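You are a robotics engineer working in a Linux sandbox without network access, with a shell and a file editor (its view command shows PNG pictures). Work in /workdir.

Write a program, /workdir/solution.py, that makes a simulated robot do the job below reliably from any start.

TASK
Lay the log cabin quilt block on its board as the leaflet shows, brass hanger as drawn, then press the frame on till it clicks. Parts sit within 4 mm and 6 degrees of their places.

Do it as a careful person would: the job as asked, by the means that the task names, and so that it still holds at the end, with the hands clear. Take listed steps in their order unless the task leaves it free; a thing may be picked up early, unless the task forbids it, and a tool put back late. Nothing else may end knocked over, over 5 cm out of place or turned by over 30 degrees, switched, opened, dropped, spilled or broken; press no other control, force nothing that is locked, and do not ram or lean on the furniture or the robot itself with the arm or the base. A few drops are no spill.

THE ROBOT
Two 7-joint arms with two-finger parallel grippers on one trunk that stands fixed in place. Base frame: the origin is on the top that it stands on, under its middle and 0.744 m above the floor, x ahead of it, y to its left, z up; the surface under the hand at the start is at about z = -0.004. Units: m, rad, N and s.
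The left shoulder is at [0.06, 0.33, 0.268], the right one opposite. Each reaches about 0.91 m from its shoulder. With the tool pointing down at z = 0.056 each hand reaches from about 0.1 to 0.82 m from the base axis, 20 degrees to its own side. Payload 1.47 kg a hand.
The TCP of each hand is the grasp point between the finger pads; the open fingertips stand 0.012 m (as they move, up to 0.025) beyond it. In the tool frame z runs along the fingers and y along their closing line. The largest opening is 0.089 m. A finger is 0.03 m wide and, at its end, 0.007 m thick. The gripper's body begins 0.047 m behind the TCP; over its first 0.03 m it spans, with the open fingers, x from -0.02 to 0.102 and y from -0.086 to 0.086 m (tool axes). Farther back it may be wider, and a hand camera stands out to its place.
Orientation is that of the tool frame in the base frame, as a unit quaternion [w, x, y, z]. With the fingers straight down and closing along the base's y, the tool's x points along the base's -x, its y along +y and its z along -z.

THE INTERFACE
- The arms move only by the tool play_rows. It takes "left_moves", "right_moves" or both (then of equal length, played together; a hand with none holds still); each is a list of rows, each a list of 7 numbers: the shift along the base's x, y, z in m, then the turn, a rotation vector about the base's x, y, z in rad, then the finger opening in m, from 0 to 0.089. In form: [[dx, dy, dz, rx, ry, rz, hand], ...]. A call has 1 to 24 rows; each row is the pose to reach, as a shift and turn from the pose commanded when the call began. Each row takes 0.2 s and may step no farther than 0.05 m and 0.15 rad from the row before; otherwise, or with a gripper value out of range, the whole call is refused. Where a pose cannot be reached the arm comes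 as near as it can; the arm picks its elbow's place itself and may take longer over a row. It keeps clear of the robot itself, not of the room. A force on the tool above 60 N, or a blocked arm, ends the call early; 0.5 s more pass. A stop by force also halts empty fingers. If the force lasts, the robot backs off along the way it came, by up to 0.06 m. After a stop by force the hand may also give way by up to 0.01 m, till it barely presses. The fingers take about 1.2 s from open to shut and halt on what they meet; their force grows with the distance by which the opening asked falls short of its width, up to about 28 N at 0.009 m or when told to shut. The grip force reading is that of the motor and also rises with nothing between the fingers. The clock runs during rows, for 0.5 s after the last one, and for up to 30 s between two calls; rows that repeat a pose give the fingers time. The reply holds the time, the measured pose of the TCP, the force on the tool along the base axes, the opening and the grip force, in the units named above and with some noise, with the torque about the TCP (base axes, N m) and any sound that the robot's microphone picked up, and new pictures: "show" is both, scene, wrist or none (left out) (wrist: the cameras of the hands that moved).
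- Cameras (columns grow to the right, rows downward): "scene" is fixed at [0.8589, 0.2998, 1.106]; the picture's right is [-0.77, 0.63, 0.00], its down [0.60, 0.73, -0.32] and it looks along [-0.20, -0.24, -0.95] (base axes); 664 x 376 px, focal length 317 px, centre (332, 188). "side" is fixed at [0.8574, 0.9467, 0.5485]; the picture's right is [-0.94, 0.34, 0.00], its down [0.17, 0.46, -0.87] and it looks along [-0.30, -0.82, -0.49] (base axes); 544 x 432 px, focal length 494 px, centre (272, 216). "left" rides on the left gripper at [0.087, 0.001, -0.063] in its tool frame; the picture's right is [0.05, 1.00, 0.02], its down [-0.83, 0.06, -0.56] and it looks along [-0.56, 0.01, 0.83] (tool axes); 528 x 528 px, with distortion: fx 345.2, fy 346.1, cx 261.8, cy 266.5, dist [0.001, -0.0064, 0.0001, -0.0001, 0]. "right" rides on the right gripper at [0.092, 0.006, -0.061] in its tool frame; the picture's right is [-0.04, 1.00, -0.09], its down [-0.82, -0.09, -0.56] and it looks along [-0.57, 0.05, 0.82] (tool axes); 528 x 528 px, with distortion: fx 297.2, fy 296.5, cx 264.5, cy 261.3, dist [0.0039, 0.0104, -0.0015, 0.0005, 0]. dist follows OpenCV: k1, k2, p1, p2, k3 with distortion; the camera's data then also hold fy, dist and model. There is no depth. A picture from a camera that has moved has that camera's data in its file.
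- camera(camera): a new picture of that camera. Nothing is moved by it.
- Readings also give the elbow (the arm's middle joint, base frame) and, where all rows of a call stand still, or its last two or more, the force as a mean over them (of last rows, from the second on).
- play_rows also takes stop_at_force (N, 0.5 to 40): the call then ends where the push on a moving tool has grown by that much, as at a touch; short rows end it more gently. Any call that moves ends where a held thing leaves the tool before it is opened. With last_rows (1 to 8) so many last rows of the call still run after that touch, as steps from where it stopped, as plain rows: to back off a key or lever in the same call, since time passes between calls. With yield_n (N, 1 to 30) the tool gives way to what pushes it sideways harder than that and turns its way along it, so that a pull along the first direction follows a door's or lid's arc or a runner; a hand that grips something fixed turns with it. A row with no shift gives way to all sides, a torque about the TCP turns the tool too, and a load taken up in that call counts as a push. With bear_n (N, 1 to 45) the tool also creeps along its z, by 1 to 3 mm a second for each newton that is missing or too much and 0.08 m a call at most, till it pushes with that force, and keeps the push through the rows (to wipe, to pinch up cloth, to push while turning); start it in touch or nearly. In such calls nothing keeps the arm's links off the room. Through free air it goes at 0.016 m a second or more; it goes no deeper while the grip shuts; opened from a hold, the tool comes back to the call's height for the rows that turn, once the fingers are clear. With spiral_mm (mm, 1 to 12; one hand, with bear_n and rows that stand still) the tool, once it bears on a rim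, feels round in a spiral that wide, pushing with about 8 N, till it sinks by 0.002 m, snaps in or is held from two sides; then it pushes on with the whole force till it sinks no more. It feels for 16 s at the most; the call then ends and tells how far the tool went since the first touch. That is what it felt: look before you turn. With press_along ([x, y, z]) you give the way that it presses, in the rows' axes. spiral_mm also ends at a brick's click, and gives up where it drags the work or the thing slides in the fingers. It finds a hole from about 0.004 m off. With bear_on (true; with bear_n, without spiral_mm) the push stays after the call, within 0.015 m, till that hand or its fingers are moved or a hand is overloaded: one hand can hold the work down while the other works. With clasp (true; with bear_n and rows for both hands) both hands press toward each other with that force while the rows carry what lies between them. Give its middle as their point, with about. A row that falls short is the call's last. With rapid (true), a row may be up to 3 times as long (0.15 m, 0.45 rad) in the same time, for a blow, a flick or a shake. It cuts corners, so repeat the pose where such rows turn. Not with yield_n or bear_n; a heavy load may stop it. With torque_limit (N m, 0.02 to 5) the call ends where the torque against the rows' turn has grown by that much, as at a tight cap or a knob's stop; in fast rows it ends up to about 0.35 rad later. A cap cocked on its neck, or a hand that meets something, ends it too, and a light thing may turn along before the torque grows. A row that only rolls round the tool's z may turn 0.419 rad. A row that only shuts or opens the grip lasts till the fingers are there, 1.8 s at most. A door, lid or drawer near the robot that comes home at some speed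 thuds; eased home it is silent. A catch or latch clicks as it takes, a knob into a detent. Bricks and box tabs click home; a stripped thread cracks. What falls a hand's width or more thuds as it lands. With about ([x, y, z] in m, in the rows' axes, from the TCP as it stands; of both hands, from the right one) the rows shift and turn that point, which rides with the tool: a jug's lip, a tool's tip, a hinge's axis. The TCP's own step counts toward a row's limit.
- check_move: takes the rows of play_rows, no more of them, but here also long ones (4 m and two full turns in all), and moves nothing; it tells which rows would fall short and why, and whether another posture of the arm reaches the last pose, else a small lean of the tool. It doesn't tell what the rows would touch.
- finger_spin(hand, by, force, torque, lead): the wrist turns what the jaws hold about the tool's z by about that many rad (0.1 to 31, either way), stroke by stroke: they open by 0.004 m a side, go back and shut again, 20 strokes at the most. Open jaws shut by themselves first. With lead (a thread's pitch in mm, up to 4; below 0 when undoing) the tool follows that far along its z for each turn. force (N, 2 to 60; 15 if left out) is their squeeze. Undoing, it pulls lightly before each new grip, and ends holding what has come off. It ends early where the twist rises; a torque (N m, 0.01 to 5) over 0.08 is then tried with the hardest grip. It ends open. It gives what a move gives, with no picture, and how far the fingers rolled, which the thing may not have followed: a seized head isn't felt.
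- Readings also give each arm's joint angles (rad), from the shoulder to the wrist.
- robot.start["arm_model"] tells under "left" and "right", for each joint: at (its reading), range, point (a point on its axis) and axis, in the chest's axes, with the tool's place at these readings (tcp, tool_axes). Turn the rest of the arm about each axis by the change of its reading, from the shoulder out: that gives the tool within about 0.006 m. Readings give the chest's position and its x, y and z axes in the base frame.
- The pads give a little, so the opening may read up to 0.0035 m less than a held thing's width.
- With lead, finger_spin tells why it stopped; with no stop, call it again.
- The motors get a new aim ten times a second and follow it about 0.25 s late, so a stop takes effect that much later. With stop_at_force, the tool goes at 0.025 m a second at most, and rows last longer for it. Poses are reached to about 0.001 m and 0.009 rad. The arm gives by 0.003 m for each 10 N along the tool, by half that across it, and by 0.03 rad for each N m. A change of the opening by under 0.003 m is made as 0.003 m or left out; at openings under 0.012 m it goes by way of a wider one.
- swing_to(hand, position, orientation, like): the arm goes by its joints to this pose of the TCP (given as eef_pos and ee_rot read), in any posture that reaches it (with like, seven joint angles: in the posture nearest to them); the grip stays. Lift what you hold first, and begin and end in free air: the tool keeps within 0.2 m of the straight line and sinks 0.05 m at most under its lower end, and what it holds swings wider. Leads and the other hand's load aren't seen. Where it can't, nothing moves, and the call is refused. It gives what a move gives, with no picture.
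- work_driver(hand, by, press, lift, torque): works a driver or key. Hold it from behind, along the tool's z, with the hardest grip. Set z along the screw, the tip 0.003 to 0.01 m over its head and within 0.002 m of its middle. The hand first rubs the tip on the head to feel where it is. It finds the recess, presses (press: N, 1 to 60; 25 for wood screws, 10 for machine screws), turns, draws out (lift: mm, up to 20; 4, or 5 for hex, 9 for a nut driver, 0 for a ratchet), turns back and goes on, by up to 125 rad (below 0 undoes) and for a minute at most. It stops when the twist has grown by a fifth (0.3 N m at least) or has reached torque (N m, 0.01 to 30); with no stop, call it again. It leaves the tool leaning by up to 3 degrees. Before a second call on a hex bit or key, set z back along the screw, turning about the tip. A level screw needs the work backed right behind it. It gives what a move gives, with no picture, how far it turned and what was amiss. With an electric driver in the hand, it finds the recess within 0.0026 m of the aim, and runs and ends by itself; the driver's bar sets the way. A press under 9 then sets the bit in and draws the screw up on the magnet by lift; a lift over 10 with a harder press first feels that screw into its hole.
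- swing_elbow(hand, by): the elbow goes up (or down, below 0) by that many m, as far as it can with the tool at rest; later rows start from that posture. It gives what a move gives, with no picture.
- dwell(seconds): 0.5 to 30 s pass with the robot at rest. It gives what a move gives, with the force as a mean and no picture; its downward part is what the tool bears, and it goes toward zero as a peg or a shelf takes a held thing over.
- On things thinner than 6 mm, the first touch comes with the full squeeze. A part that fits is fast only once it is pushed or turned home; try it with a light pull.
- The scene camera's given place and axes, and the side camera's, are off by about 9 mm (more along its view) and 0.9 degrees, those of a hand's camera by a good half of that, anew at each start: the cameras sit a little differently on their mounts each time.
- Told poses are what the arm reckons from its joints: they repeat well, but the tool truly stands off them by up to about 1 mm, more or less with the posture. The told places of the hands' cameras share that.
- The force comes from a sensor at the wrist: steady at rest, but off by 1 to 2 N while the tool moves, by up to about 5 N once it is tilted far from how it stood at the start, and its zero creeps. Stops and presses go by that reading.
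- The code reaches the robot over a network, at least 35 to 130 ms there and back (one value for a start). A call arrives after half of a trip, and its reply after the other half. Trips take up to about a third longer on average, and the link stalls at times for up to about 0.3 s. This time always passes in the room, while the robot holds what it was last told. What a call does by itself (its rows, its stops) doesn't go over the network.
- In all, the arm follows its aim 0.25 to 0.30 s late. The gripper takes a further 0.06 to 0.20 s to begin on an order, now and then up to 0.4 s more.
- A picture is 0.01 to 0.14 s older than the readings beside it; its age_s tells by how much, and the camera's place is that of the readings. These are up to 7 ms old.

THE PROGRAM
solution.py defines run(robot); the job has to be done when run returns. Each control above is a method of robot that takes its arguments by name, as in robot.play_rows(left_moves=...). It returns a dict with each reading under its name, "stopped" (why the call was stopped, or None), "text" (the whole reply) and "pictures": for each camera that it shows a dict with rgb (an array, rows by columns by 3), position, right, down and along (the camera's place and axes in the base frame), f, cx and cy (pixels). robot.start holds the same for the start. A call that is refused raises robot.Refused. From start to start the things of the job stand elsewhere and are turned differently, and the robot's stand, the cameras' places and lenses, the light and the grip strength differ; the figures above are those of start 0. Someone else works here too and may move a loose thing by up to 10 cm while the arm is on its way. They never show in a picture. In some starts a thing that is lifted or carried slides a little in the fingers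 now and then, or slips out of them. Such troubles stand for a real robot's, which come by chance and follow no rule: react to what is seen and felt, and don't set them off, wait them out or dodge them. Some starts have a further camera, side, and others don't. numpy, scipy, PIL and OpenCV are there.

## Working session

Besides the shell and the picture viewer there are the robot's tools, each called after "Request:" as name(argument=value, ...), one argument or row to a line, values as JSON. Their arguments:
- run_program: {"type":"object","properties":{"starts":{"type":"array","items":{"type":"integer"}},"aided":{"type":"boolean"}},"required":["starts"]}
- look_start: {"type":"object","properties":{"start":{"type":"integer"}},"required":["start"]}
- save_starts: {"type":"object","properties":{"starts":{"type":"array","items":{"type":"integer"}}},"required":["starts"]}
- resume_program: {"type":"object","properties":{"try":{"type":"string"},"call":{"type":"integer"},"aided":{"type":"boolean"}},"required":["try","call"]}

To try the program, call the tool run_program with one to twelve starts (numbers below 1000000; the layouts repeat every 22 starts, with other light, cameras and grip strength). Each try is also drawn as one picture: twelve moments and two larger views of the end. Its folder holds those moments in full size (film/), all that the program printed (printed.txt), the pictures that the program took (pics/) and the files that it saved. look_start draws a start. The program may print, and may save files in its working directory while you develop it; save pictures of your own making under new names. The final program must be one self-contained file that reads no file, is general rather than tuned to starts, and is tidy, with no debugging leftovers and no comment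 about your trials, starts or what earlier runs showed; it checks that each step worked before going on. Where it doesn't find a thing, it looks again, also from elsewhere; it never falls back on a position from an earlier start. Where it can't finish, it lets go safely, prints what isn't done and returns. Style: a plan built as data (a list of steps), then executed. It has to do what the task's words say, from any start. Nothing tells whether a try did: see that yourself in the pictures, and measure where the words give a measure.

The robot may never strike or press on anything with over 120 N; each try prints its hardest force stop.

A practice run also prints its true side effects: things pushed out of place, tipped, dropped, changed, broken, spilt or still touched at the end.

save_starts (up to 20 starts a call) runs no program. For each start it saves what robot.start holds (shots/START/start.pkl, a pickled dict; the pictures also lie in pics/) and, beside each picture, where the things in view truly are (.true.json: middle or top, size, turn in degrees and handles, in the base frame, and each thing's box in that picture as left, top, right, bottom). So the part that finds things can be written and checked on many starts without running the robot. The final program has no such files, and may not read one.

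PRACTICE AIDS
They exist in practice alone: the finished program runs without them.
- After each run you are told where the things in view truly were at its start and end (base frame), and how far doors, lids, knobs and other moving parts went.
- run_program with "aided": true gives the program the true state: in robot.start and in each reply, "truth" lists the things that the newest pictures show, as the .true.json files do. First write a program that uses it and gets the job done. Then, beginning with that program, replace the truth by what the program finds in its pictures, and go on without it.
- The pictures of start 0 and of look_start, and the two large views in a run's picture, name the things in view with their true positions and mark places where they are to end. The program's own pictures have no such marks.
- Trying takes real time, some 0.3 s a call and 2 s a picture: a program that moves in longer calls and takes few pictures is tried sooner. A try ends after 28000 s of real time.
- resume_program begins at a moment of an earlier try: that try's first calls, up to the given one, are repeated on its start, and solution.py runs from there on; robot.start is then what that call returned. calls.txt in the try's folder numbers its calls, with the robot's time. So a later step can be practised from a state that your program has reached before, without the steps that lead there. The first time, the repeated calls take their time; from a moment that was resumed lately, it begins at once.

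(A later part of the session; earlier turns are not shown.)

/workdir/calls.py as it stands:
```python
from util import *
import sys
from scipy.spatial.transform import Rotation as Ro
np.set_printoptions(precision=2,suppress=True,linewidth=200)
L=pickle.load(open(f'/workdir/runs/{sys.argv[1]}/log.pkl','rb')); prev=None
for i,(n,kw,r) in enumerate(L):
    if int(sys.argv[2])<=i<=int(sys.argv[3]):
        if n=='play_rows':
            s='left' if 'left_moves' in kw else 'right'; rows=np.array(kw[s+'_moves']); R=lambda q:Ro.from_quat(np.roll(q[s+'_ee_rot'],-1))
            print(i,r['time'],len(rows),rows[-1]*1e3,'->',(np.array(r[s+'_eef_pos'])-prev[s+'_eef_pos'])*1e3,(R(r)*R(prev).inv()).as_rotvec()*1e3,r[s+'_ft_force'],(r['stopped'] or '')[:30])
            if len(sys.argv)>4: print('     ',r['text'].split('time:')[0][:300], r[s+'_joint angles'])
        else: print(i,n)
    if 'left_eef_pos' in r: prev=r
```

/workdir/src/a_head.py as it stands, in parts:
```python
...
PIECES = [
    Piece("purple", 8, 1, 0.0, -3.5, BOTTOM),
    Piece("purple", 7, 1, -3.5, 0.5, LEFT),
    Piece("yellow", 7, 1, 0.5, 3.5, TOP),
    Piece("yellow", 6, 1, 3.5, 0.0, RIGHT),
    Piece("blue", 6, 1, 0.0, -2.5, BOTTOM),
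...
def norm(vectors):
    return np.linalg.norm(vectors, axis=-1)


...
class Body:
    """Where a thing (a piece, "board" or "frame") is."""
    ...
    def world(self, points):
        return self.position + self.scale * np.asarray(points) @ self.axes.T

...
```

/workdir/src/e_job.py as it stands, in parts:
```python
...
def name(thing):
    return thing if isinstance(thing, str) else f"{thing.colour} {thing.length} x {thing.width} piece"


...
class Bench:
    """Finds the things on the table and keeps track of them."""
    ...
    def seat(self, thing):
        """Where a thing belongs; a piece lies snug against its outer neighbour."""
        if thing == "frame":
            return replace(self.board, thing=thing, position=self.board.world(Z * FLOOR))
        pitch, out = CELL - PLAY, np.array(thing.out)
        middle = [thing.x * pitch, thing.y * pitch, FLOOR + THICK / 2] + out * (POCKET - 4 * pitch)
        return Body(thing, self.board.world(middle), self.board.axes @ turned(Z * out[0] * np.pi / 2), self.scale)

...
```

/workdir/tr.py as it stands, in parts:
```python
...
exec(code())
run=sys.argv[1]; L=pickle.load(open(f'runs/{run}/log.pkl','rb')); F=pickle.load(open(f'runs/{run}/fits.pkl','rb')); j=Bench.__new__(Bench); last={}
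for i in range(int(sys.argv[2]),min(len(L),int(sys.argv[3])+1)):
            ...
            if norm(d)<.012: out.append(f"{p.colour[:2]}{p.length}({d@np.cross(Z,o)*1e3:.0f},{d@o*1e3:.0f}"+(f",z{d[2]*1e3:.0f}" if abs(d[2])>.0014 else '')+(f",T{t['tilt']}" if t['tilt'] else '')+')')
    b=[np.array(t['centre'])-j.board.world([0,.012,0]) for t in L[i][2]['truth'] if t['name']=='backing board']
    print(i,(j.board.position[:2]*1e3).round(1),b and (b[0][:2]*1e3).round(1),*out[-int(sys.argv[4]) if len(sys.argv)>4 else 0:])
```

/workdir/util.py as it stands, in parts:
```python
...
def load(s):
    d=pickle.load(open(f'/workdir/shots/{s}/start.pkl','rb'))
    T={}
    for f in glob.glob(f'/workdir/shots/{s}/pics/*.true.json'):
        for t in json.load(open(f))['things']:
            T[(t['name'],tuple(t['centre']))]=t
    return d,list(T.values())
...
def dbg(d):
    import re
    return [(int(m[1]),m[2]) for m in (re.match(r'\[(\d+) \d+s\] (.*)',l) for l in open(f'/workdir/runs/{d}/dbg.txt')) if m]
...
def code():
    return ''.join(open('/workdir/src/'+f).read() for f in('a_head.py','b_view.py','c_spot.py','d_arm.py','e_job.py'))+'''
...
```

```bash
cd /workdir && ls runs | tail -30; cat util.py; for r in runs/017*; do echo $r; ls $r | tr '\n' ' '; echo; done; cat runs/017*0/dbg.txt | cut -c1-170 | head -150
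```

```text
003_start7
004_start0
005_start0
006_start0
008_start19
008_start30
008_start5
008_start7
009_start0
009_start4
009_start7
010_start0
010_start4
010_start7
011_start4
012_start4
013_start4
014_start4
015_start19
016_start0
016_start18
016_start3
016_start5
017_start0
017_start18
017_start3
017_start5
import pickle,json,glob,cv2,numpy as np
def load(s):
    d=pickle.load(open(f'/workdir/shots/{s}/start.pkl','rb'))
    T={}
    for f in glob.glob(f'/workdir/shots/{s}/pics/*.true.json'):
        for t in json.load(open(f))['things']:
            T[(t['name'],tuple(t['centre']))]=t
    return d,list(T.values())
def proj(p,X):
    X=np.asarray(X,float); R=np.array([p['right'],p['down'],p['along']])
    c=(X-p['position'])@R.T
    z=np.maximum(c[...,2],1e-3)
    x=c[...,0]/z;y=c[...,1]/z
    if 'dist' in p:
        k1,k2,p1,p2,k3=p['dist']; r=x*x+y*y; g=1+k1*r+k2*r*r+k3*r**3
        x,y=x*g+2*p1*x*y+p2*(r+2*x*x),y*g+p1*(r+2*y*y)+2*p2*x*y
    return np.stack([p['f']*x+p['cx'],p.get('fy',p['f'])*y+p['cy']],-1)
def rect(p,o,a,b,w,h,interp=cv2.INTER_CUBIC):
    j,i=np.meshgrid(np.arange(w),np.arange(h))
    X=np.asarray(o)+j[...,None]*np.asarray(a)+i[...,None]*np.asarray(b)
    uv=proj(p,X).astype(np.float32)
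    return cv2.remap(p['rgb'],uv[...,0],uv[...,1],interp)
def grid(ims,n):
    ims=list(ims)
    while len(ims)%n: ims.append(np.zeros_like(ims[0]))
    return np.vstack([np.hstack(ims[i:i+n]) for i in range(0,len(ims),n)])
def save(name,im): cv2.imwrite('/workdir/v/'+name,np.ascontiguousarray(im[:,:,::-1]) if im.ndim==3 else im)
def truth(s):
    "pieces in PIECES order, board, frame, leaflet"
    T=json.load(open(f'/workdir/shots/{s}/pics/000_scene.true.json'))['things']
    P=[t for t in T if t['name'] in('hearth square','quilt strip')]
    return P[::-1],{t['name']:t for t in load(s)[1]}
def loadlog(d):
    L=pickle.load(open(f'/workdir/runs/{d}/log.pkl','rb'))
    for n,kw,r in L:
        for p in (r.get('pictures') or {}).values(): p['rgb']=cv2.imdecode(p['rgb'],1)
    return L
def dbg(d):
    import re
    return [(int(m[1]),m[2]) for m in (re.match(r'\[(\d+) \d+s\] (.*)',l) for l in open(f'/workdir/runs/{d}/dbg.txt')) if m]
def draw(v,bodies,outline,col=(0,255,0),im=None,k=1):
    im=cv2.resize(v.picture['rgb'],None,fx=k,fy=k,interpolation=cv2.INTER_CUBIC) if im is None else im
    for b in bodies:
        for p in v.project(b.world(outline(v,b).point)): cv2.circle(im,tuple(np.round(((p+.5)*k-.5)*16).astype(int).tolist()),12,col,-1,cv2.LINE_AA,4)
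    return im
def crop(im,p,r,size,label=''):
    c=cv2.resize(cv2.getRectSubPix(im,(2*r,2*r),tuple(map(float,p))),(size,size))
    for th,co in((3,(0,0,0)),(1,(255,255,255))): cv2.putText(c,label,(2,12),0,.4,co,th)
    return c
def code():
    return ''.join(open('/workdir/src/'+f).read() for f in('a_head.py','b_view.py','c_spot.py','d_arm.py','e_job.py'))+'''
np.set_printoptions(precision=4,suppress=True,linewidth=200)
class _R: pass
def mounts(run):
    L=pickle.load(open(f'/workdir/runs/{run}/log.pkl','rb')); M={}
    for i,t in dbg(run):
        if t.startswith('mount'):
            j=max(k for k in range(i+1) if L[k][0]=='camera'); M[L[j][1]['camera']]=np.array(t.split('[')[1].split(']')[0].split(),float)
        if t.startswith('MOUNT'): M[t.split()[1]]=np.array(t.split('[')[1].split(']')[0].split(),float)
    return M
def view_of(L,i,M={}):
    side=L[i][1]['camera']; r=_R(); r.start=L[0][2]; a=Arm(r,side); a.reply=next(L[k][2] for k in range(i,-1,-1) if 'left_eef_pos' in L[k][2])
    v=View(L[i][2]['pictures'][side],M.get(side,np.zeros(6)),a.finger_boxes()); v.arm=a; return v
'''
runs/017_start0
calls.txt ck275.pkl ck310.pkl ck345.pkl ck40.pkl ck408.pkl ck442.pkl ck476.pkl ck510.pkl ck544.pkl ck56.pkl ck90.pkl ck978.pkl dbg.txt film film.png fits.pkl log.pkl pics printed.txt solution.py 
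runs/017_start18
calls.txt ck191.pkl ck40.pkl ck541.pkl ck56.pkl ck91.pkl dbg.txt film film.png fits.pkl log.pkl pics printed.txt solution.py 
runs/017_start3
calls.txt ck117.pkl ck1258.pkl ck176.pkl ck238.pkl ck304.pkl ck338.pkl ck40.pkl ck56.pkl ck598.pkl ck632.pkl ck694.pkl ck760.pkl dbg.txt film film.png fits.pkl log.pkl pics printed.txt solution.py 
runs/017_start5
calls.txt ck124.pkl ck183.pkl ck227.pkl ck286.pkl ck40.pkl ck56.pkl ck760.pkl ck90.pkl dbg.txt film film.png fits.pkl log.pkl pics printed.txt solution.py 
[22 36s] board 1.257380485534668 [0.5086 0.0083 0.    ]
[26 45s] cal [ 0.5143  0.0009 -0.0021] 1.075 1.0
[28 47s] cal [ 0.5141  0.0031 -0.0008] 1.075 1.0
[30 51s] cal [ 0.5152  0.0003 -0.0004] 1.075 0.96
[32 54s] cal [ 0.5136  0.0025 -0.0014] 1.075 1.0
[34 57s] cal [ 0.5117  0.0021 -0.0002] 1.075 0.99
[36 59s] cal [ 0.5139  0.0046 -0.0014] 1.075 0.98
[40 69s] mount [ 0.0107  0.0027 -0.0012 -0.0018  0.0005  0.0079] [ 0.5137  0.0024 -0.0039] 1.055481595724613 0.24892778701377097
[40 69s] hanger [0.0184 0.2774 0.0114 0.0127]
[46 81s] cal [ 0.5122  0.0012 -0.0054] 1.05 0.99
[48 83s] cal [ 0.513   0.0017 -0.0035] 1.04 0.94
[50 87s] cal [ 0.513   0.0046 -0.0044] 1.035 0.89
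[52 90s] cal [ 0.5137  0.0046 -0.0053] 1.05 0.99
[54 93s] cal [ 0.5156  0.0027 -0.0038] 1.035 0.96
[56 95s] cal [ 0.5173  0.0013 -0.0034] 1.04 1.0
[56 95s] mount [ 0.0059  0.0077  0.0086 -0.0002  0.0028 -0.0032] [ 0.5141  0.0027 -0.0039] 1.0566360517514333 0.19427332905193165
[56 95s] hanger [0.0205 0.2519 0.0219 0.0196]
[56 95s] purple 8 x 1 piece 0.99 [ 0.5642 -0.3054  0.006 ]
[56 95s] purple 7 x 1 piece 0.99 [0.5892 0.2963 0.0067]
[56 95s] yellow 7 x 1 piece 1.0 [ 0.6289 -0.2519  0.007 ]
[56 95s] yellow 6 x 1 piece 0.99 [0.6349 0.3823 0.0069]
[56 95s] blue 6 x 1 piece 0.94 [ 0.5234 -0.3314  0.0069]
[56 95s] blue 5 x 1 piece 0.9 [ 0.4465 -0.2292  0.0074]
[56 95s] pink 5 x 1 piece 1.0 [ 0.6962 -0.3737  0.007 ]
[56 95s] pink 4 x 1 piece 1.0 [ 0.4566 -0.3834  0.0048]
[56 95s] teal 4 x 1 piece 1.0 [ 0.6852 -0.2554  0.0052]
[56 95s] teal 3 x 1 piece 1.0 [ 0.5239 -0.2113  0.004 ]
[56 95s] cream 3 x 1 piece 1.0 [0.6372 0.2637 0.0054]
[56 95s] cream 2 x 1 piece 1.0 [0.5376 0.5363 0.0049]
[56 95s] red 2 x 2 piece 1.0 [ 0.6308 -0.3703  0.0067]
[56 95s]      square 0.44 0.21 [0.4236 0.4373 0.0025]
[56 95s]      square 1.15 0.97 [ 0.4445  0.3673 -0.0008]
[56 95s] frame 0.99 [ 0.4445  0.3673 -0.0008]
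[56 95s] LAY purple 8 x 1 piece
[60 119s]    close right 1.0 [ 0.563  -0.3083  0.0087] [-1.234  -2.9357  2.6916]
[64 125s]    top 0.05 4.14
[67 128s]    hover 0.89 0.95 [-0.113   0.1325  0.    ] -0.0001
[70 132s]    gap 0.0208 0.0207 8.1
[71 132s]    held 0.67 [-0.2055 -0.3517  0.1511] [-0.     -0.0043  0.0001] [-0.1685  0.3716 25.1133]
[74 137s]      slip [0 0] 0.97 0.97
[74 137s]      slip [0 0] 0.95 0.95
[74 137s]    board [0.98] [ 0.0908 -0.0767] -0.0007
[76 138s]      slip [0 0] 0.97 0.97
[76 138s]      slip [0 0] 0.95 0.95
[76 138s]    board [0.81] [-0.4883 -0.3044] 0.005
[79 141s]    pushed [-0.2 -1.1  0.2]
[80 143s]    down 0.52 [-0.7 -0.4  0.7] [ 0.07 -0.09 -0.01]
[82 145s]      slip [0 0] 0.97 0.97
[82 145s]      slip [0 0] 0.95 0.95
[87 152s]    felt 0.46
[90 155s]    board [0.77, 0.77] [ 1.4687 -0.953 ] -0.0004
[90 155s]    laid 0.94 [-0.1791  0.4976] -0.0003
[90 155s]      fabric 1.4
[90 155s] LAY purple 7 x 1 piece
[95 166s]    close left 1.0 [0.5869 0.2974 0.0077] [-2.283   1.0096  0.9156]
[99 173s]    top 0.75 3.83
[102 175s]    hover 0.67 0.98 [-0.0475 -0.1075  0.    ] -0.001
[109 183s]    room True
[117 192s] Couldn't lay the purple 7 x 1 piece yet: the fingers had no room beside it
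[118 194s] LAY purple 7 x 1 piece
[120 199s]    close left 0.99 [0.5969 0.2968 0.0085] [ 9.9771 -0.5278  0.8005]
[124 209s]    top -0.28 3.6
[127 212s]    hover 0.91 0.98 [-0.0283  0.1371  0.    ] 0.0031
[134 221s]    room True
[142 230s] Couldn't lay the purple 7 x 1 piece yet: the fingers had no room beside it
[143 232s] LAY purple 7 x 1 piece
[145 233s]    close left 0.99 [0.5972 0.297  0.0074] [ 0.2671  0.2196 -1.0983]
[149 240s]    top 1.08 3.86
[152 242s]    hover 0.45 0.96 [ 0.0171 -0.5177  0.    ] 0.0012
[159 250s]    room True
[167 259s] Couldn't lay the purple 7 x 1 piece yet: the fingers had no room beside it
[168 261s] LAY purple 7 x 1 piece
[170 262s]    close left 0.99 [0.602  0.2968 0.0072] [ 4.7899 -0.2593 -0.1186]
[174 269s]    top 0.96 3.62
[177 273s]    hover 0.72 0.97 [-0.0683 -0.3824  0.    ] 0.0011
[184 281s]    room True
[192 290s] Couldn't lay the purple 7 x 1 piece yet: the fingers had no room beside it
[193 292s] LAY purple 7 x 1 piece
[195 296s]    close left 0.96 [0.6089 0.297  0.0083] [6.9413 0.1904 1.1034]
[199 306s]    top -0.2 3.56
[202 309s]    hover 0.78 0.94 [-0.5029 -0.1468  0.    ] -0.0011
[209 317s]    room True
[217 326s] Couldn't lay the purple 7 x 1 piece yet: the fingers had no room beside it
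[218 328s] LAY purple 7 x 1 piece
[220 329s]    close left 0.97 [0.6126 0.2965 0.007 ] [ 3.6666 -0.5111 -1.3005]
[224 335s]    top 1.17 3.63
[227 338s]    hover 0.67 0.97 [ 0.2403 -0.2375  0.    ] 0.0009
[234 346s]    room False
[242 356s] Couldn't lay the purple 7 x 1 piece yet: the fingers had no room beside it
[243 358s] LAY purple 7 x 1 piece
[245 359s]    close left 0.99 [0.6021 0.299  0.0077] [-10.5101   2.5444   0.6475]
[249 366s]    top 0.6 3.72
[252 368s]    hover 0.56 0.98 [-0.0638 -0.2961  0.    ] 0.0007
[255 372s]    gap 0.0208 0.0207 8.4
[256 372s]    held 0.67 [-0.1841  0.015   0.2504] [-0.     -0.0082 -0.0017] [-0.0508 -0.0159 24.7361]
[259 377s]      slip [0 0] 0.94 0.94
[259 377s]      slip [0 0] 0.94 0.94
[259 377s]    board [0.81] [-0.092   0.6543] 0.002
[261 378s]      slip [0 0] 0.97 0.97
[261 378s]      slip [0 0] 0.93 0.93
[261 378s]    board [1.0] [-0.2109  0.0795] -0.0029
[264 381s]    pushed [-0.6  0.2  0.1]
[265 384s]    down 0.5 [-0.3  0.5  1.2] [-0.04 -0.02  0.01]
[267 386s]      slip [0 0] 0.96 0.96
[267 386s]      slip [0 0] 0.93 0.93
[272 393s]    felt -0.05
[275 396s]    board [0.81, 0.72] [-1.4964 -2.0436] 0.0103
[275 396s]    laid 0.94 [-0.9337  0.6813] -0.001
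[275 396s]      fabric 1.2
[275 396s] LAY yellow 7 x 1 piece
[280 405s]    close right 0.95 [ 0.629  -0.2522  0.0085] [ 0.098  -0.3138  1.512 ]
[284 412s]    top 0.25 4.16
[287 414s]    hover 0.94 0.96 [-0.2513 -0.0469  0.    ] -0.001
[290 419s]    gap 0.0208 0.0207 8.1
[291 419s]    held 0.94 [-0.1427 -0.3834 -0.2602] [0.     0.0035 0.0044] [ 0.2028  0.4051 25.5264]
[294 423s]      slip [0 0] 0.93 0.93
[294 423s]      slip [0 0] 0.81 0.81
[294 423s]    board [1.0] [ 0.3629 -0.4659] -0.0007
[296 424s]      slip [0 0] 0.95 0.95
[296 424s]      slip [0 0] 0.82 0.82
[296 424s]    board [0.86] [ 0.1053 -0.0708] -0.0001
[299 428s]    pushed [0.2 0.6 0.5]
[300 431s]    down -0.09 [ 0.  -0.6  0.3] [0.1  0.02 0.  ]
[302 433s]      slip [0 0] 0.72 0.72
[302 433s]      slip [0 0] 0.82 0.82
[307 440s]    felt 0.24
[310 442s]    board [0.79, 0.87] [-1.136   1.1432] 0.0029
[310 442s]    laid 0.72 [ 0.4089 -0.4837] 0.0012
[310 442s]      fabric 1.7
[310 442s] LAY yellow 6 x 1 piece
[315 454s]    close left 0.98 [0.6475 0.3851 0.0072] [12.577   2.7654  0.2919]
[319 460s]    top 1.3 3.93
[322 463s]    hover 1.0 0.78 [ 0.4466 -0.0897  0.    ] -0.0023
[325 468s]    gap 0.0208 0.0207 8.2
[326 468s]    held 1.0 [-0.1171  0.4705 -0.4501] [0.     0.0008 0.0057] [-0.0096 -0.4972 25.6576]
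[329 473s]      slip [-1 -3] 0.77 0.48
[329 473s]      slip [ 1 -2] 0.75 0.55
[329 473s]    board [0.98] [-0.4998  0.8644] 0.0011
[331 474s]      slip [ 0 -2] 0.77 0.49
[331 474s]      slip [ 1 -2] 0.73 0.56
[331 474s]    board [0.55] [0.1094 0.0465] 0.0001
[334 478s]    pushed [ 1.  -0.2  0.6]
[335 481s]    down 0.88 [0.3 0.  0.3] [-0.01  0.04  0.  ]
[337 482s]      slip [-1 -3] 0.63 0.34
[337 482s]      slip [ 1 -2] 0.69 0.58
[342 489s]    felt -0.08
[345 491s]    board [0.84, 0.82] [0.6544 1.0355] 0.0053
[345 491s]    laid 0.78 [0.3143 0.4349] -0.0016
[345 491s]      fabric 1.9
[345 491s] LAY blue 6 x 1 piece
```

```bash
cd /workdir && grep -n "def place" -A60 src/old_e_job.txt | head -120
```

```text
(no output)
```

```bash
cd /workdir && grep -n "def " src/old_e_job.txt; grep -n "def insert" -A45 src/old_e_job.txt; cat t_pic.py; grep -E "Couldn|LAY|down|pushed|laid|home|stuck|felt" runs/017_start0/dbg.txt | sed -n 28,140p | cut -c1-140
```

```text
12:def name(thing):
16:def require(condition, complaint):
21:def shows_fabric(view, body):
30:    def __init__(self, robot):
40:    def scale(self):
44:    def table(self):
47:    def use(self, arm):
55:    def arm_for(self, *places):
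57:        def merit(arm):
65:    def survey(self):
70:    def find_board(self):
79:    def calibrate_camera(self, which):
112:    def overheads(self):
117:    def sightings(self, overheads, thing):
126:    def find_parts(self):
133:    def guesses(self, thing):
144:    def locate(self, thing, goal):
158:    def block_boxes(self):
161:    def see_board(self, view, screens=()):
172:    def seat(self, piece):
178:    def pick_up(self, arm, body):
200:    def holding_at(self, arm, goal):
205:    def lay(self, piece):
212:        def over_seat(height, ahead=0.0, out=0.0, tilt=0.0):
259:    def withdraw(self):
264:def run(robot):
from util import *
import sys
ims=[]
for a in sys.argv[1:]:
    if 'start' in a: run=a; L=loadlog(run); continue
    im=list(L[int(a)][2]['pictures'].values())[0]['rgb'].copy(); cv2.putText(im,f'{run} {a}',(2,520),0,.5,(255,255,255),1); ims.append(im)
save('b.png',grid(ims,min(3,len(ims))))
[310 442s] LAY yellow 6 x 1 piece
[334 478s]    pushed [ 1.  -0.2  0.6]
[335 481s]    down 0.88 [0.3 0.  0.3] [-0.01  0.04  0.  ]
[342 489s]    felt -0.08
[345 491s]    laid 0.78 [0.3143 0.4349] -0.0016
[345 491s] LAY blue 6 x 1 piece
[347 493s] Couldn't lay the blue 6 x 1 piece yet: it found no way there; nothing moved
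[347 493s] LAY blue 6 x 1 piece
[366 524s] Couldn't lay the blue 6 x 1 piece yet: it slid in the fingers
[374 542s] LAY blue 6 x 1 piece
[397 578s]    pushed [ 0.1 -2.   0.8]
[398 580s]    down 8.12 [-0.2 -0.2  0.2] [ 0.09 -0.02  0.01]
[405 588s]    felt 0.25
[408 591s]    laid 0.64 [-0.3185 -0.1278] -0.002
[408 591s] LAY blue 5 x 1 piece
[431 620s]    pushed [-1.4 -0.5  1.3]
[432 622s]    down 8.04 [ 0.2 -0.3  1.3] [0.11 0.07 0.01]
[439 631s]    felt 0.24
[442 633s]    laid 0.5 [-0.1772 -0.0837] -0.0053
[442 633s] LAY pink 5 x 1 piece
[465 665s]    pushed [0.  0.7 0.5]
[466 668s]    down 8.74 [ 0.3 -0.4  0.8] [ 0.09 -0.02  0.01]
[473 676s]    felt 0.35
[476 678s]    laid 0.97 [ 0.4292 -1.0534] -0.0048
[476 678s] LAY pink 4 x 1 piece
[499 710s]    pushed [ 0.5 -0.6  1.2]
[500 712s]    down 8.2 [ 0.3 -1.   1.5] [0.17 0.06 0.01]
[507 721s]    felt 0.45
[510 723s]    laid 0.91 [-0.4332  1.1845] 0.0081
[510 723s] LAY teal 4 x 1 piece
[533 752s]    pushed [ 0.  -2.4  1.2]
[534 755s]    down 8.09 [ 0.  -0.9  1.2] [0.17 0.01 0.  ]
[541 763s]    felt 0.34
[544 766s]    laid 0.88 [-0.8475  0.9486] 0.0119
[544 766s] LAY teal 3 x 1 piece
[567 793s]    pushed [-2.2 -1.4  2.8]
[568 795s]    down 13.41 [-0.5 -0.8  1.3] [ 0.1  -0.03  0.  ]
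[584 828s]    home blue 5 x 1 piece [-0.5  1.2  0.6]
[592 839s]    home pink 5 x 1 piece [1.9 0.3 0.3]
[600 853s]    home pink 4 x 1 piece [ 0.2 -1.   0.4]
[608 864s]    home teal 4 x 1 piece [-1.2  0.4  2.4]
[608 864s] Couldn't lay the teal 3 x 1 piece yet: it didn't go in
[609 866s] LAY teal 3 x 1 piece
[633 904s]    pushed [-1.5 -1.2  1.7]
[634 906s]    down 13.93 [ 0.  -0.7  1.7] [0.18 0.02 0.  ]
[650 938s]    home blue 5 x 1 piece [-0.2  1.7  0.7]
[658 950s]    home pink 5 x 1 piece [0.5 0.1 0.3]
[666 964s]    home pink 4 x 1 piece [-0.2 -1.1  0.1]
[674 975s]    home teal 4 x 1 piece [-1.6  0.6  0.9]
[674 975s] Couldn't lay the teal 3 x 1 piece yet: it didn't go in
[675 977s] LAY teal 3 x 1 piece
[698 1008s]    stuck
[714 1042s]    home blue 5 x 1 piece [-0.7  1.5  0.8]
[722 1053s]    home pink 5 x 1 piece [ 1.   0.  -0.3]
[737 1076s]    home teal 4 x 1 piece [-1.8  0.1  0.5]
[737 1076s] Couldn't lay the teal 3 x 1 piece yet: it didn't go in
[738 1077s] LAY teal 3 x 1 piece
[761 1108s]    stuck
[777 1141s]    home blue 5 x 1 piece [-0.3  1.2  0.5]
[785 1153s]    home pink 5 x 1 piece [2.1 0.1 0.1]
[793 1164s]    home pink 4 x 1 piece [ 0.8 -0.6  0.3]
[801 1176s]    home teal 4 x 1 piece [-1.3  0.8  0.7]
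[801 1176s] Couldn't lay the teal 3 x 1 piece yet: it didn't go in
[802 1178s] LAY teal 3 x 1 piece
[821 1209s] Couldn't lay the teal 3 x 1 piece yet: it slid in the fingers
[827 1223s] LAY teal 3 x 1 piece
[848 1247s]    stuck
[864 1280s]    home blue 5 x 1 piece [0.  1.5 0.4]
[872 1292s]    home pink 5 x 1 piece [0.8 0.4 0.1]
[886 1312s] Couldn't lay the teal 3 x 1 piece yet: it didn't go in
[887 1314s] LAY teal 3 x 1 piece
[910 1348s]    stuck
[926 1380s]    home blue 5 x 1 piece [-0.7  1.3  0.8]
[934 1392s]    home pink 5 x 1 piece [ 1.9  0.3 -0.4]
[949 1413s]    home teal 4 x 1 piece [-1.  -0.6 -0.2]
[949 1413s] Couldn't lay the teal 3 x 1 piece yet: it didn't go in
[950 1415s] LAY teal 3 x 1 piece
[969 1448s] Couldn't lay the teal 3 x 1 piece yet: it slid in the fingers
```

```bash
cd /workdir && python t_pic.py 017_start0 95 120 145 170 220 245
```

```text
(no output)
```

View /workdir/v/b.png

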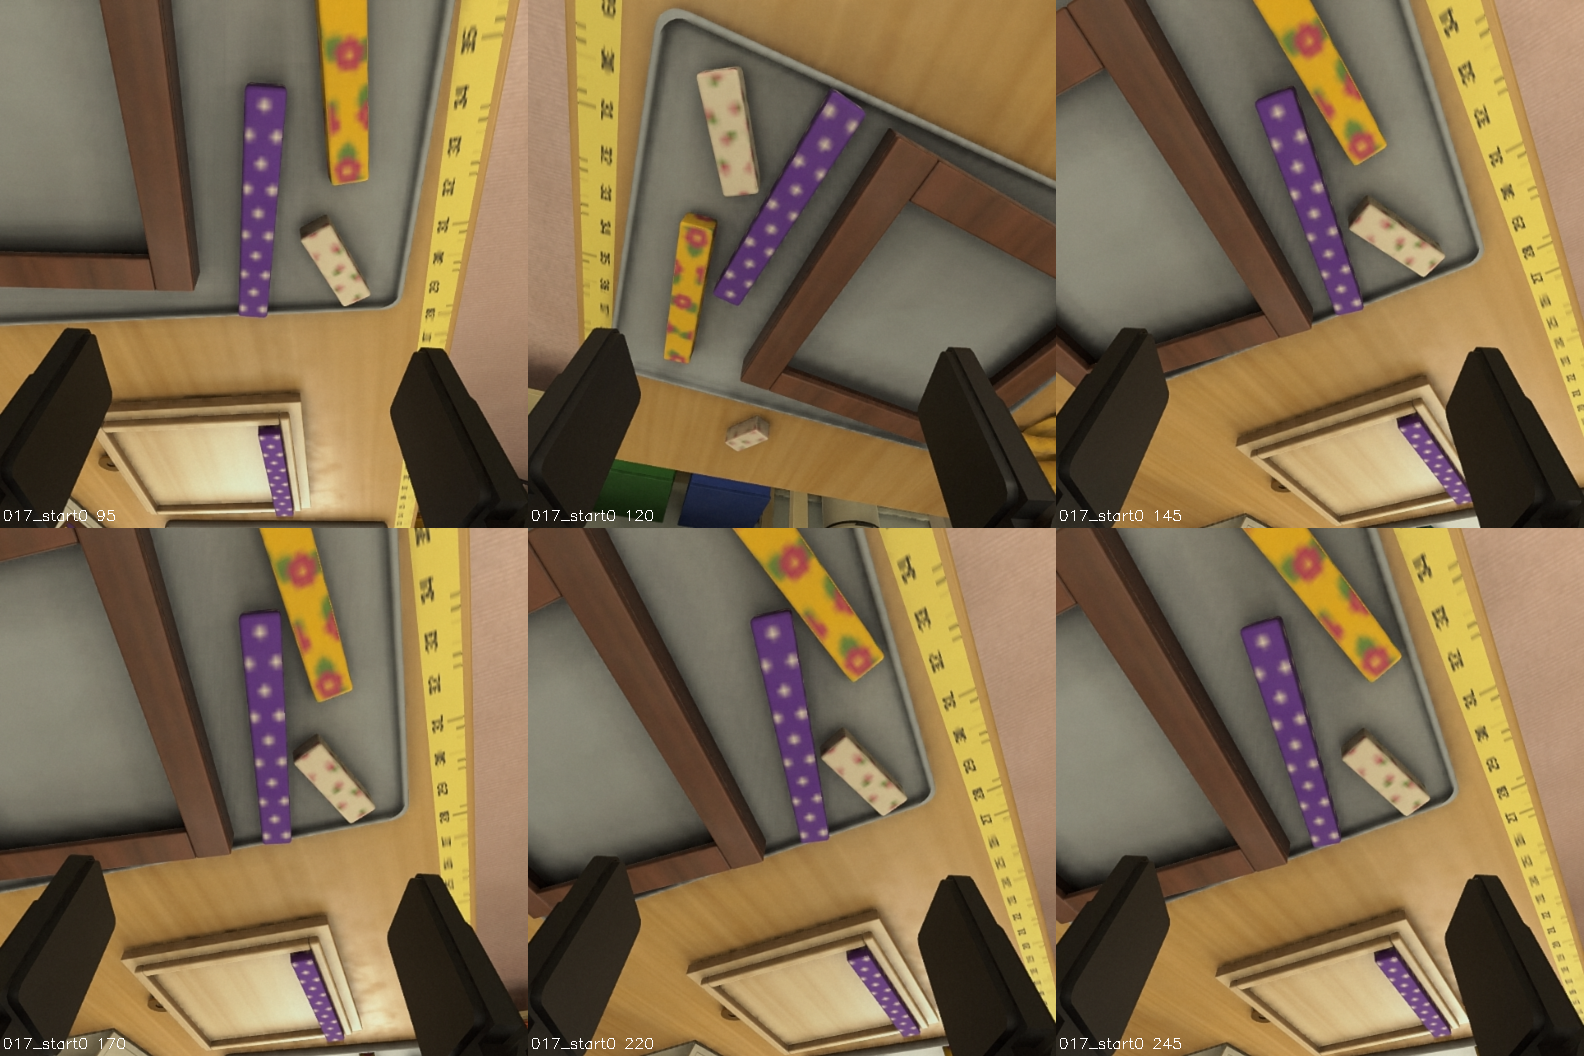

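```bash
cd /workdir; python tr.py 017_start0 60 580; python tr.py 017_start3 60 800 9 | tail -20; python calls.py 017_start0 564 569; grep -B3 "slid in" runs/017_*/dbg.txt | cut -c1-120 | grep slip
```

```text
74 [514.1   2.8] [-0.5 -0.1]
76 [514.5   2.3] [-0.8  0.5]
90 [515.4   3.9] [-0.7 -0.1] pu8(-1,-1)
259 [514.7   3.8] [-0.1  0. ] pu8(-1,-1)
261 [514.7   3.5] [0.  0.2] pu8(-0,-0)
275 [516.9   2.1] [-0.3  0.8] pu8(-0,-1) pu7(-1,-1)
294 [517.4   2.5] [-0.7  0.4] pu8(-1,-1) pu7(-1,-1)
296 [517.4   2.6] [-0.8  0.3] pu8(-1,-1) pu7(-1,-1)
310 [516.3   1.4] [-0.7 -0.4] pu8(-1,-1) pu7(-1,-0) ye7(0,-0)
329 [515.4   0.8] [0.2 0.2] pu8(-0,-0) pu7(0,-1) ye7(-0,-1)
331 [515.4   0.9] [0.3 0.1] pu8(-1,-0) pu7(0,-1) ye7(-0,-1)
345 [514.2   1.5] [0.4 0.5] pu8(-1,0) pu7(0,-1) ye7(-1,-0) ye6(-1,-0)
392 [515.1   1.9] [-0.5  0.1] pu8(-1,-1) pu7(-1,-1) ye7(-1,1) ye6(0,-1)
394 [514.8   1.8] [-0.2  0.2] pu8(-1,-1) pu7(-0,-1) ye7(-1,0) ye6(-0,-0)
408 [515.6   3.5] [-1.  -0.4] pu8(-1,-1) pu7(-1,-0) ye7(-1,0) ye6(0,-0) bl6(0,-2)
426 [515.7   3.3] [-1.  -0.2] pu8(-1,-1) pu7(-1,-0) ye7(-1,0) ye6(0,0) bl6(0,-2)
428 [515.7   3.3] [-1.  -0.2] pu8(-1,-1) pu7(-1,-0) ye7(-1,0) ye6(0,0) bl6(0,-2)
442 [517.9   2.5] [-0.3  0.7] pu8(-0,-1) pu7(-0,-1) ye7(-0,-1) ye6(-0,-0) bl6(-0,-1) bl5(-0,-3)
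460 [518.4   2.7] [-0.7  0.5] pu8(-1,-1) pu7(-1,-1) ye7(0,-0) ye6(0,-0) bl6(-1,-1) bl5(-1,-2)
462 [518.2   2.9] [-0.5  0.3] pu8(-1,-1) pu7(-1,-1) ye7(0,-0) ye6(0,-0) bl6(-1,-1) bl5(-1,-2)
476 [517.6   1.2] [-1.  0.] pu8(-0,-1) pu7(-0,-0) ye7(-1,-0) ye6(0,0) bl6(-0,-1) bl5(-0,-1) pi5(-2,-1)
494 [517.2   1. ] [-0.5  0.2] pu8(-0,-1) pu7(0,-1) ye7(-1,-0) ye6(0,0) bl6(-0,-0) bl5(0,-1) pi5(-2,-1)
496 [517.5   0.9] [-0.9  0.3] pu8(0,-1) pu7(-0,-1) ye7(-1,-0) ye6(0,1) bl6(-0,-1) bl5(-0,-1) pi5(-2,-1)
510 [516.9   2.9] [-0.2  0.4] pu8(-0,-0) pu7(-1,-1) ye7(-0,0) ye6(-0,-0) bl6(0,-1) bl5(-1,-1) pi5(-1,-0) pi4(-0,-2)
528 [517.2   3.1] [-0.6  0.1] pu8(-0,-1) pu7(-1,-1) ye7(0,1) ye6(0,-1) bl6(-0,-1) bl5(-1,-1) pi5(-1,0) pi4(0,-2)
530 [517.1   3. ] [-0.5  0.2] pu8(-0,-1) pu7(-1,-1) ye7(0,1) ye6(0,-1) bl6(-0,-1) bl5(-1,-1) pi5(-1,0) pi4(0,-2)
544 [518.6   5.3] [-1.  -0.1] pu8(-1,-1) pu7(-1,-0) ye7(0,0) ye6(0,-1) bl6(-0,-2) bl5(-1,-1) pi5(-1,1) pi4(0,-0) te4(-1,-2)
562 [518.6   4.9] [-1.   0.3] pu8(-0,-1) pu7(-1,-1) ye7(-0,0) ye6(0,-0) bl6(-0,-2) bl5(-0,-1) pi5(-1,1) pi4(0,0) te4(-1,-2)
564 [518.5   4.9] [-0.9  0.4] pu8(-0,-1) pu7(-1,-1) ye7(-0,-0) ye6(0,-0) bl6(-0,-1) bl5(-0,-1) pi5(-1,0) pi4(0,0) te4(-1,-2)
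579 [519.5   5. ] [0.1 0.3] pu8(0,-0) pu7(0,-1) ye7(-0,-0) ye6(-0,-1) bl6(-1,-1) bl5(0,-1) pi5(-1,-1) pi4(-1,-0) te4(-0,-1)
519 [594.3 185.6] [ 0.6 -0. ] pu8(-1,-0) pu7(1,0) ye7(0,-1) ye6(-1,-0) bl6(-1,-3)
533 [595.6 185.3] [ 0.3 -0.7] pu8(-1,-0) pu7(-0,0) ye7(0,-1) ye6(-0,-1) bl6(-0,-0)
541 [595.3 184.9] [ 0.6 -0.3] pu8(-0,-0) pu7(-0,-0) ye7(0,-1) ye6(-0,-1) bl6(-1,0)
549 [594.7 184.7] [-0.8  0. ] pu8(-0,-1) pu7(-1,-1) ye7(-0,-1) ye6(0,0) bl6(0,-2)
557 [593.8 185.5] [0.1 0.2] pu8(-1,0) pu7(0,-0) ye7(0,-1) ye6(0,-1) bl6(-0,-0)
582 [594.4 185.3] [-0.5  0.3] pu8(-1,-0) pu7(-0,-0) ye7(1,-0) ye6(1,-1) bl6(-0,-1)
584 [594.4 185.4] [-0.5  0.3] pu8(-1,-0) pu7(-0,0) ye7(1,-0) ye6(1,-1) bl6(-0,-1)
598 [595.6 184.3] [ 0.3 -0.5] pu8(-0,0) pu7(0,-0) ye7(-0,-1) ye6(1,-1) bl6(-1,-0) bl5(0,-3)
616 [595.9 183.7] [0. 0.] pu8(0,-0) pu7(-0,-1) ye7(-1,-1) ye6(1,-0) bl6(-0,-1) bl5(-0,-4)
618 [596.4 183.5] [-0.5  0.3] pu8(0,-1) pu7(-1,-1) ye7(-1,-0) ye6(2,-0) bl6(-0,-1) bl5(-1,-4)
632 [596.4 183.3] [-0.6  0.5] pu8(-0,-1) pu7(-1,-1) ye7(-1,0) ye6(0,-1) bl6(0,-1) bl5(-0,-1) pi5(0,-3)
678 [595.6 183.7] [0.3 0.1] pu8(-0,0) pu7(0,-1) ye7(-1,-1) ye6(-1,-1) bl6(0,-0) bl5(1,-1) pi5(0,-4)
680 [595.5 183.6] [0.4 0.2] pu8(-0,0) pu7(0,-1) ye7(-1,-1) ye6(-1,-1) bl6(0,-0) bl5(1,-1) pi5(0,-4)
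694 [595.8 184.1] [ 0.  -0.4] pu8(-1,0) pu7(-0,-0) ye7(-0,-1) ye6(-0,-0) bl6(-0,-1) bl5(1,-0) pi5(1,-1) pi4(-0,-3)
744 [595.8 183.4] [0.  0.3] pu8(-0,0) pu7(-0,-1) ye7(-1,-1) ye6(0,0) bl6(0,-1) bl5(0,-1) pi5(-0,-0) pi4(0,-2)
746 [595.9 183.4] [0.  0.4] pu8(-0,-0) pu7(-0,-1) ye7(-1,-0) ye6(0,0) bl6(0,-1) bl5(1,-1) pi5(-0,-0) pi4(0,-2)
760 [598. 185.] [-0.1 -0.2] pu8(-0,-0) pu7(-1,-1) ye7(-1,-1) ye6(-0,-0) bl6(-0,-1) bl5(0,-0) pi5(0,-0) pi4(0,-1) te4(-1,-2)
778 [598.3 184.7] [-0.4  0. ] pu8(0,-1) pu7(-1,-1) ye7(-1,-0) ye6(0,-0) bl6(-0,-1) bl5(0,-1) pi5(0,0) pi4(1,-1) te4(-1,-3)
780 [598.9 185. ] [-1.  -0.2] pu8(-0,-1) pu7(-1,-0) ye7(-0,0) ye6(1,-1) bl6(-1,-2) bl5(-0,-0) pi5(1,1) pi4(1,-1) te4(-1,-3)
794 [600.3 183.9] [-0.4 -0.1] pu8(-0,-1) pu7(-1,-1) ye7(-1,-0) ye6(-0,-0) bl6(-1,-1) bl5(-0,-0) pi5(0,-0) pi4(1,-0) te4(0,-1)
564 camera
565 791.2 1 [-0.07 -0.08 -8.   -0.   -0.    2.05 13.71] -> [-0.2 -0.3 -8. ] [-0.1   2.   -0.01] [-0.1, -0.2, 0.9] 
566 792.2 2 [ 0.    0.   -7.5   0.   -0.    0.   13.71] -> [ 0.3 -0.5 -7.2] [0. 0. 0.] [0.0, -0.7, 1.6] 
567 793.4 3 [ 4.28  0.43 -0.   -0.    0.    0.   13.71] -> [3.5 1.2 0.3] [0.09 0.01 1.99] [-2.2, -1.4, 2.8] 
568 795.1 13 [ -4.    -0.4  -19.09   8.93 -89.56  -0.    13.71] -> [-3.1 -0.4 -3.2] [ 10.69 -91.57  -2.08] [-0.5, -0.8, 1.3] stopped in row 6 (right hand):
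569 796.1 2 [ 0.    0.   22.97 -0.    0.    0.   13.71] -> [-0.4 -0.5 23.3] [0. 0. 0.] [-0.3, -0.8, 1.1] 
runs/017_start0/dbg.txt-[366 524s]      slip [-1 -5] 0.94 -0.22
runs/017_start0/dbg.txt-[366 524s]      slip [ 0 -5] 0.96 0.37
runs/017_start0/dbg.txt-[821 1209s]      slip [ 0 -6] 0.95 -0.36
runs/017_start0/dbg.txt-[821 1209s]      slip [ 0 -6] 0.91 0.21
runs/017_start0/dbg.txt-[969 1448s]      slip [-1 -6] 0.93 -0.36
runs/017_start0/dbg.txt-[969 1448s]      slip [ 0 -5] 0.93 0.25
runs/017_start18/dbg.txt-[405 602s]      slip [-1 -8] 0.56 -0.02
runs/017_start18/dbg.txt-[405 602s]      slip [ 0 -7] 0.55 0.09
runs/017_start5/dbg.txt-[143 239s]      slip [-1 -9] 0.67 -0.1
runs/017_start5/dbg.txt-[143 239s]      slip [ 0 -7] 0.67 0.14
runs/017_start5/dbg.txt-[246 395s]      slip [-1 -4] 0.96 0.17
runs/017_start5/dbg.txt-[246 395s]      slip [-1 -4] 0.89 0.64
runs/017_start5/dbg.txt-[465 748s]      slip [ 0 -4] 0.95 0.0
runs/017_start5/dbg.txt-[465 748s]      slip [ 0 -4] 0.88 0.48
runs/017_start5/dbg.txt-[555 892s]      slip [-1 -9] 0.94 -0.19
runs/017_start5/dbg.txt-[555 892s]      slip [-1 -9] 0.89 -0.1
```

```bash
cd /workdir && cat > t_rel.py <<'E'
"t_rel.py RUN : piece's true shift between the look before release and the next look; and board's"
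from util import *
import sys
exec(code())
for run in sys.argv[1:]:
    L=pickle.load(open(f'runs/{run}/log.pkl','rb')); F=pickle.load(open(f'runs/{run}/fits.pkl','rb')); D=dbg(run); j=Bench.__new__(Bench)
    cams=[i for i,l in enumerate(L) if l[0]=='camera']
    for i,t in D:
        if t.startswith('LAY') and 'frame' not in t: p=next(p for p in PIECES if name(p) in t)
        if t.strip().startswith('laid'):
            k=cams.index(i); a,b,c=cams[k-2:k+1]
            f=max([f for f in F if f[0]==i and f[1]=='board'],key=lambda f:f[5]); j.board=Body(*f[1:5]); s=j.seat(p); o=j.board.axes@(p.out if any(p.out) else Y); A=np.array([np.cross(Z,o),o,Z])
            def get(n):
                T=L[n][2]['truth']; P=[np.array(t['centre']) for t in T if t['name'] in('quilt strip','hearth square')]
                B=[np.array(t['centre']) for t in T if t['name']=='backing board']
                return A@(min(P,key=lambda q:norm((q-s.position)[:2]))-s.position)*1e3,(A@(B[0]-j.board.world([0,.012,0]))*1e3)[:2] if B else None
            side=L[b][1]['camera']
            print(name(p)[:8],b,*(np.round(x,1) for n in (a,b,c) for x in get(n) if x is not None),'F',(A@L[b-1][2][side+'_ft_force']).round(1))
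E
python t_rel.py 017_start0 017_start3; python calls.py 017_start3 585 597
```

```text
purple 8 82 [-3.3 -5.4 23.7] [-1.  -1.8] [-0.6 -1.2  1.7] [-0.1 -0.8] [-0.6 -1.2 -0.3] [-0.1 -0.8] F [-0.7 -0.5  0.4]
purple 7 267 [-3.6 -5.6 31.7] [-2.1 -2. ] [-0.9 -1.4  0.7] [-0.2 -0.8] [-0.9 -1.4 -0.3] [-0.2 -0.8] F [ 0.5 -1.   0.1]
yellow 7 302 [-2.5 -5.4 31.7] [-1.6 -0.4] [-0.9 -0.2  1.7] [-0.6  0.6] [ 0.1 -0.2 -0.3] [0.4 0.7] F [ 0.7 -0.4  0.4]
yellow 6 337 [-3.5 -3.4 31.7] [-1.4 -0.6] [-0.8 -0.2  0.7] [-0.4  0.5] [-0.8 -0.2 -0.3] [-0.4  0.5] F [-0.6 -1.1  0.2]
blue 6 x 400 [-3.7 -4.9 31.7] [-1.3 -1.1] [-1.1 -0.7  9.7] [-0.3 -1. ] [ 0.  -1.6 -0.3] [-0.3 -1. ] F [ 0.1 -1.   0.9]
blue 5 x 434 [-3.2 -4.8 32.7] [-3.2 -1. ] [-1.5 -1.6  9.7] [-0.2 -0.8] [-0.4 -2.5 -0.3] [-0.2 -0.8] F [-0.1 -0.9  0.9]
pink 5 x 468 [-2.3 -3.6 31.7] [-2.  -0.2] [-0.6 -0.4 10.7] [-0. -0.] [-1.6 -0.5 -0.3] [-0.1  1. ] F [ 0.3 -1.5  1. ]
pink 4 x 502 [-0.9 -4.9 33.7] [ 0.4 -1.6] [-0.4  0.2 10.7] [0.2 0.4] [-0.2 -1.8 -0.3] [0.2 0.4] F [ 0.2 -2.8  1.3]
teal 4 x 536 [-3.  -6.2 31.7] [-1.9 -2.2] [-0.4 -2.   8.7] [ 0. -1.] [-1.4 -2.1 -0.3] [ 0. -1.] F [-0.4 -1.7  0.7]
purple 8 109 [-3.8 -4.6 23.8] [-1. -1.] [ 0.6 -0.7  0.8] [ 0.3 -0.3] [ 0.6 -0.7 -0.2] [ 0.3 -0.3] F [-0.2 -0.7 -0.1]
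purple 7 168 [-2.2 -4.9 31.8] [-1.3 -0.8] [ 0.2 -0.5  0.8] [-0.  -0.2] [ 0.2 -0.5 -0.2] [-0.  -0.2] F [-0.1 -1.1  0.2]
yellow 7 230 [-3.5 -3.9 31.8] [-1.4  0.6] [-0.2  0.3  0.8] [-0.4  0.3] [-0.5 -0.7 -0.2] [-0.4  0.3] F [ 0.2 -0.1 -0.5]
yellow 6 296 [-2.9 -4.2 31.8] [-0.6 -0.6] [-0.7 -0.7 -0.2] [-0.6 -0.6] [-0.7 -0.7 -0.2] [-0.3  0.3] F [-0.6 -1.9 -0.3]
blue 6 x 330 [-2.4 -4.2 31.8] [-0.8 -0.2] [-0.3 -0.7  8.8] [0.5 0.4] [-0.3 -0.7 -0.2] [0.5 0.4] F [-0.3 -1.8  0. ]
blue 5 x 590 [-2.3 -4.5 30.8] [-2.1 -1. ] [-0.3 -0.9  9.8] [ 0.1 -0.5] [ 0.1 -3.  -0.2] [0.4 0.4] F [ 0.6 -1.3  0.1]
pink 5 x 624 [-1.9 -2.3 31.8] [-0.3  0.7] [-0.1  0.3  8.8] [-0.3  0.7] [ 0.1 -2.9 -0.2] [-0.3  0.7] F [ 0.5 -1.6  0.3]
pink 4 x 686 [-1.4 -3.7 31.8] [-0.1 -0.3] [ 0.4 -1.1  8.8] [-0.1 -0.3] [-0.1 -3.  -0.2] [-0.1 -0.3] F [ 0.1 -1.4  0.2]
teal 4 x 752 [-2.9 -4.9 29.8] [-1.7 -1.7] [-0.9 -1.3  8.8] [-0.5 -1. ] [-1.1 -2.2 -0.2] [-0.2 -0.1] F [-0.3 -1.8  0.3]
585 911.8 1 [ 0.04  0.02 -8.    0.    0.    0.8  13.12] -> [ 0.2 -0.1 -7.4] [0.27 1.98 0.01] [-0.1, -0.5, 0.2] 
586 912.9 2 [ 0.    0.   -7.5   0.    0.    0.   13.12] -> [ 0.1  0.2 -7.6] [0. 0. 0.] [-0.1, -0.2, 0.0] 
587 914.1 3 [ 4.14 -1.16 -0.   -0.   -0.    0.   13.12] -> [ 2.7 -1.6 -0.6] [0. 0. 0.] [-2.1, -0.1, 0.5] 
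588 916.4 12 [ -3.06   0.86 -19.32 -18.43 -65.92   0.    13.12] -> [-1.4  0.6 -6.6] [-13.35 -68.87   2.11] [-0.3, -0.3, 0.5] stopped in row 8 (left hand): 
589 917.9 4 [-1.87 -3.94  0.96  0.    0.    0.   13.12] -> [-2.2 -3.2  0.9] [-0.26 -1.99  3.96] [0.9, 1.1, 0.1] 
590 camera
591 919.5 3 [ 0.   -0.    0.   -0.   -0.   -0.   25.12] -> [-0.2 -0.7  0.1] [-8.19 -0.91 -9.91] [-0.3, -0.4, 0.0] 
592 920.7 3 [ 0.    0.   20.   -0.   -0.   -0.   25.12] -> [-0.4  0.  19.9] [0. 0. 0.] [-0.3, -0.3, 0.1] 
593 921.6 1 [-0.95  1.14 -5.49 -0.27 -0.97 -0.11 25.12] -> [-0.7  1.  -5. ] [0. 0. 0.] [-0.4, -0.5, 0.0] 
594 923.2 3 [ 0. -0.  0.  0.  0.  0.  0.] -> [ 0.1  0.  -0.1] [0. 0. 0.] [-0.4, -0.5, 0.1] 
595 925.0 8 [  0.   0. -32.   0.   0.   0.   0.] -> [  0.1  -0.3 -16.5] [0. 0. 0.] [-0.6, 0.1, 0.8] stopped in row 6 (left hand): 
596 926.0 1 [ 0.    0.   27.15  0.    0.    0.    0.  ] -> [-0.2  0.8 27.4] [-0.27 -1.98  0.  ] [-0.3, -0.3, 0.2] 
597 927.5 4 [23.87 48.02 58.    0.    0.    0.   89.  ] -> [23.3 48.2 57.9] [6.48 3.15 3.97] [-1.1, -1.3, -0.5] 
```

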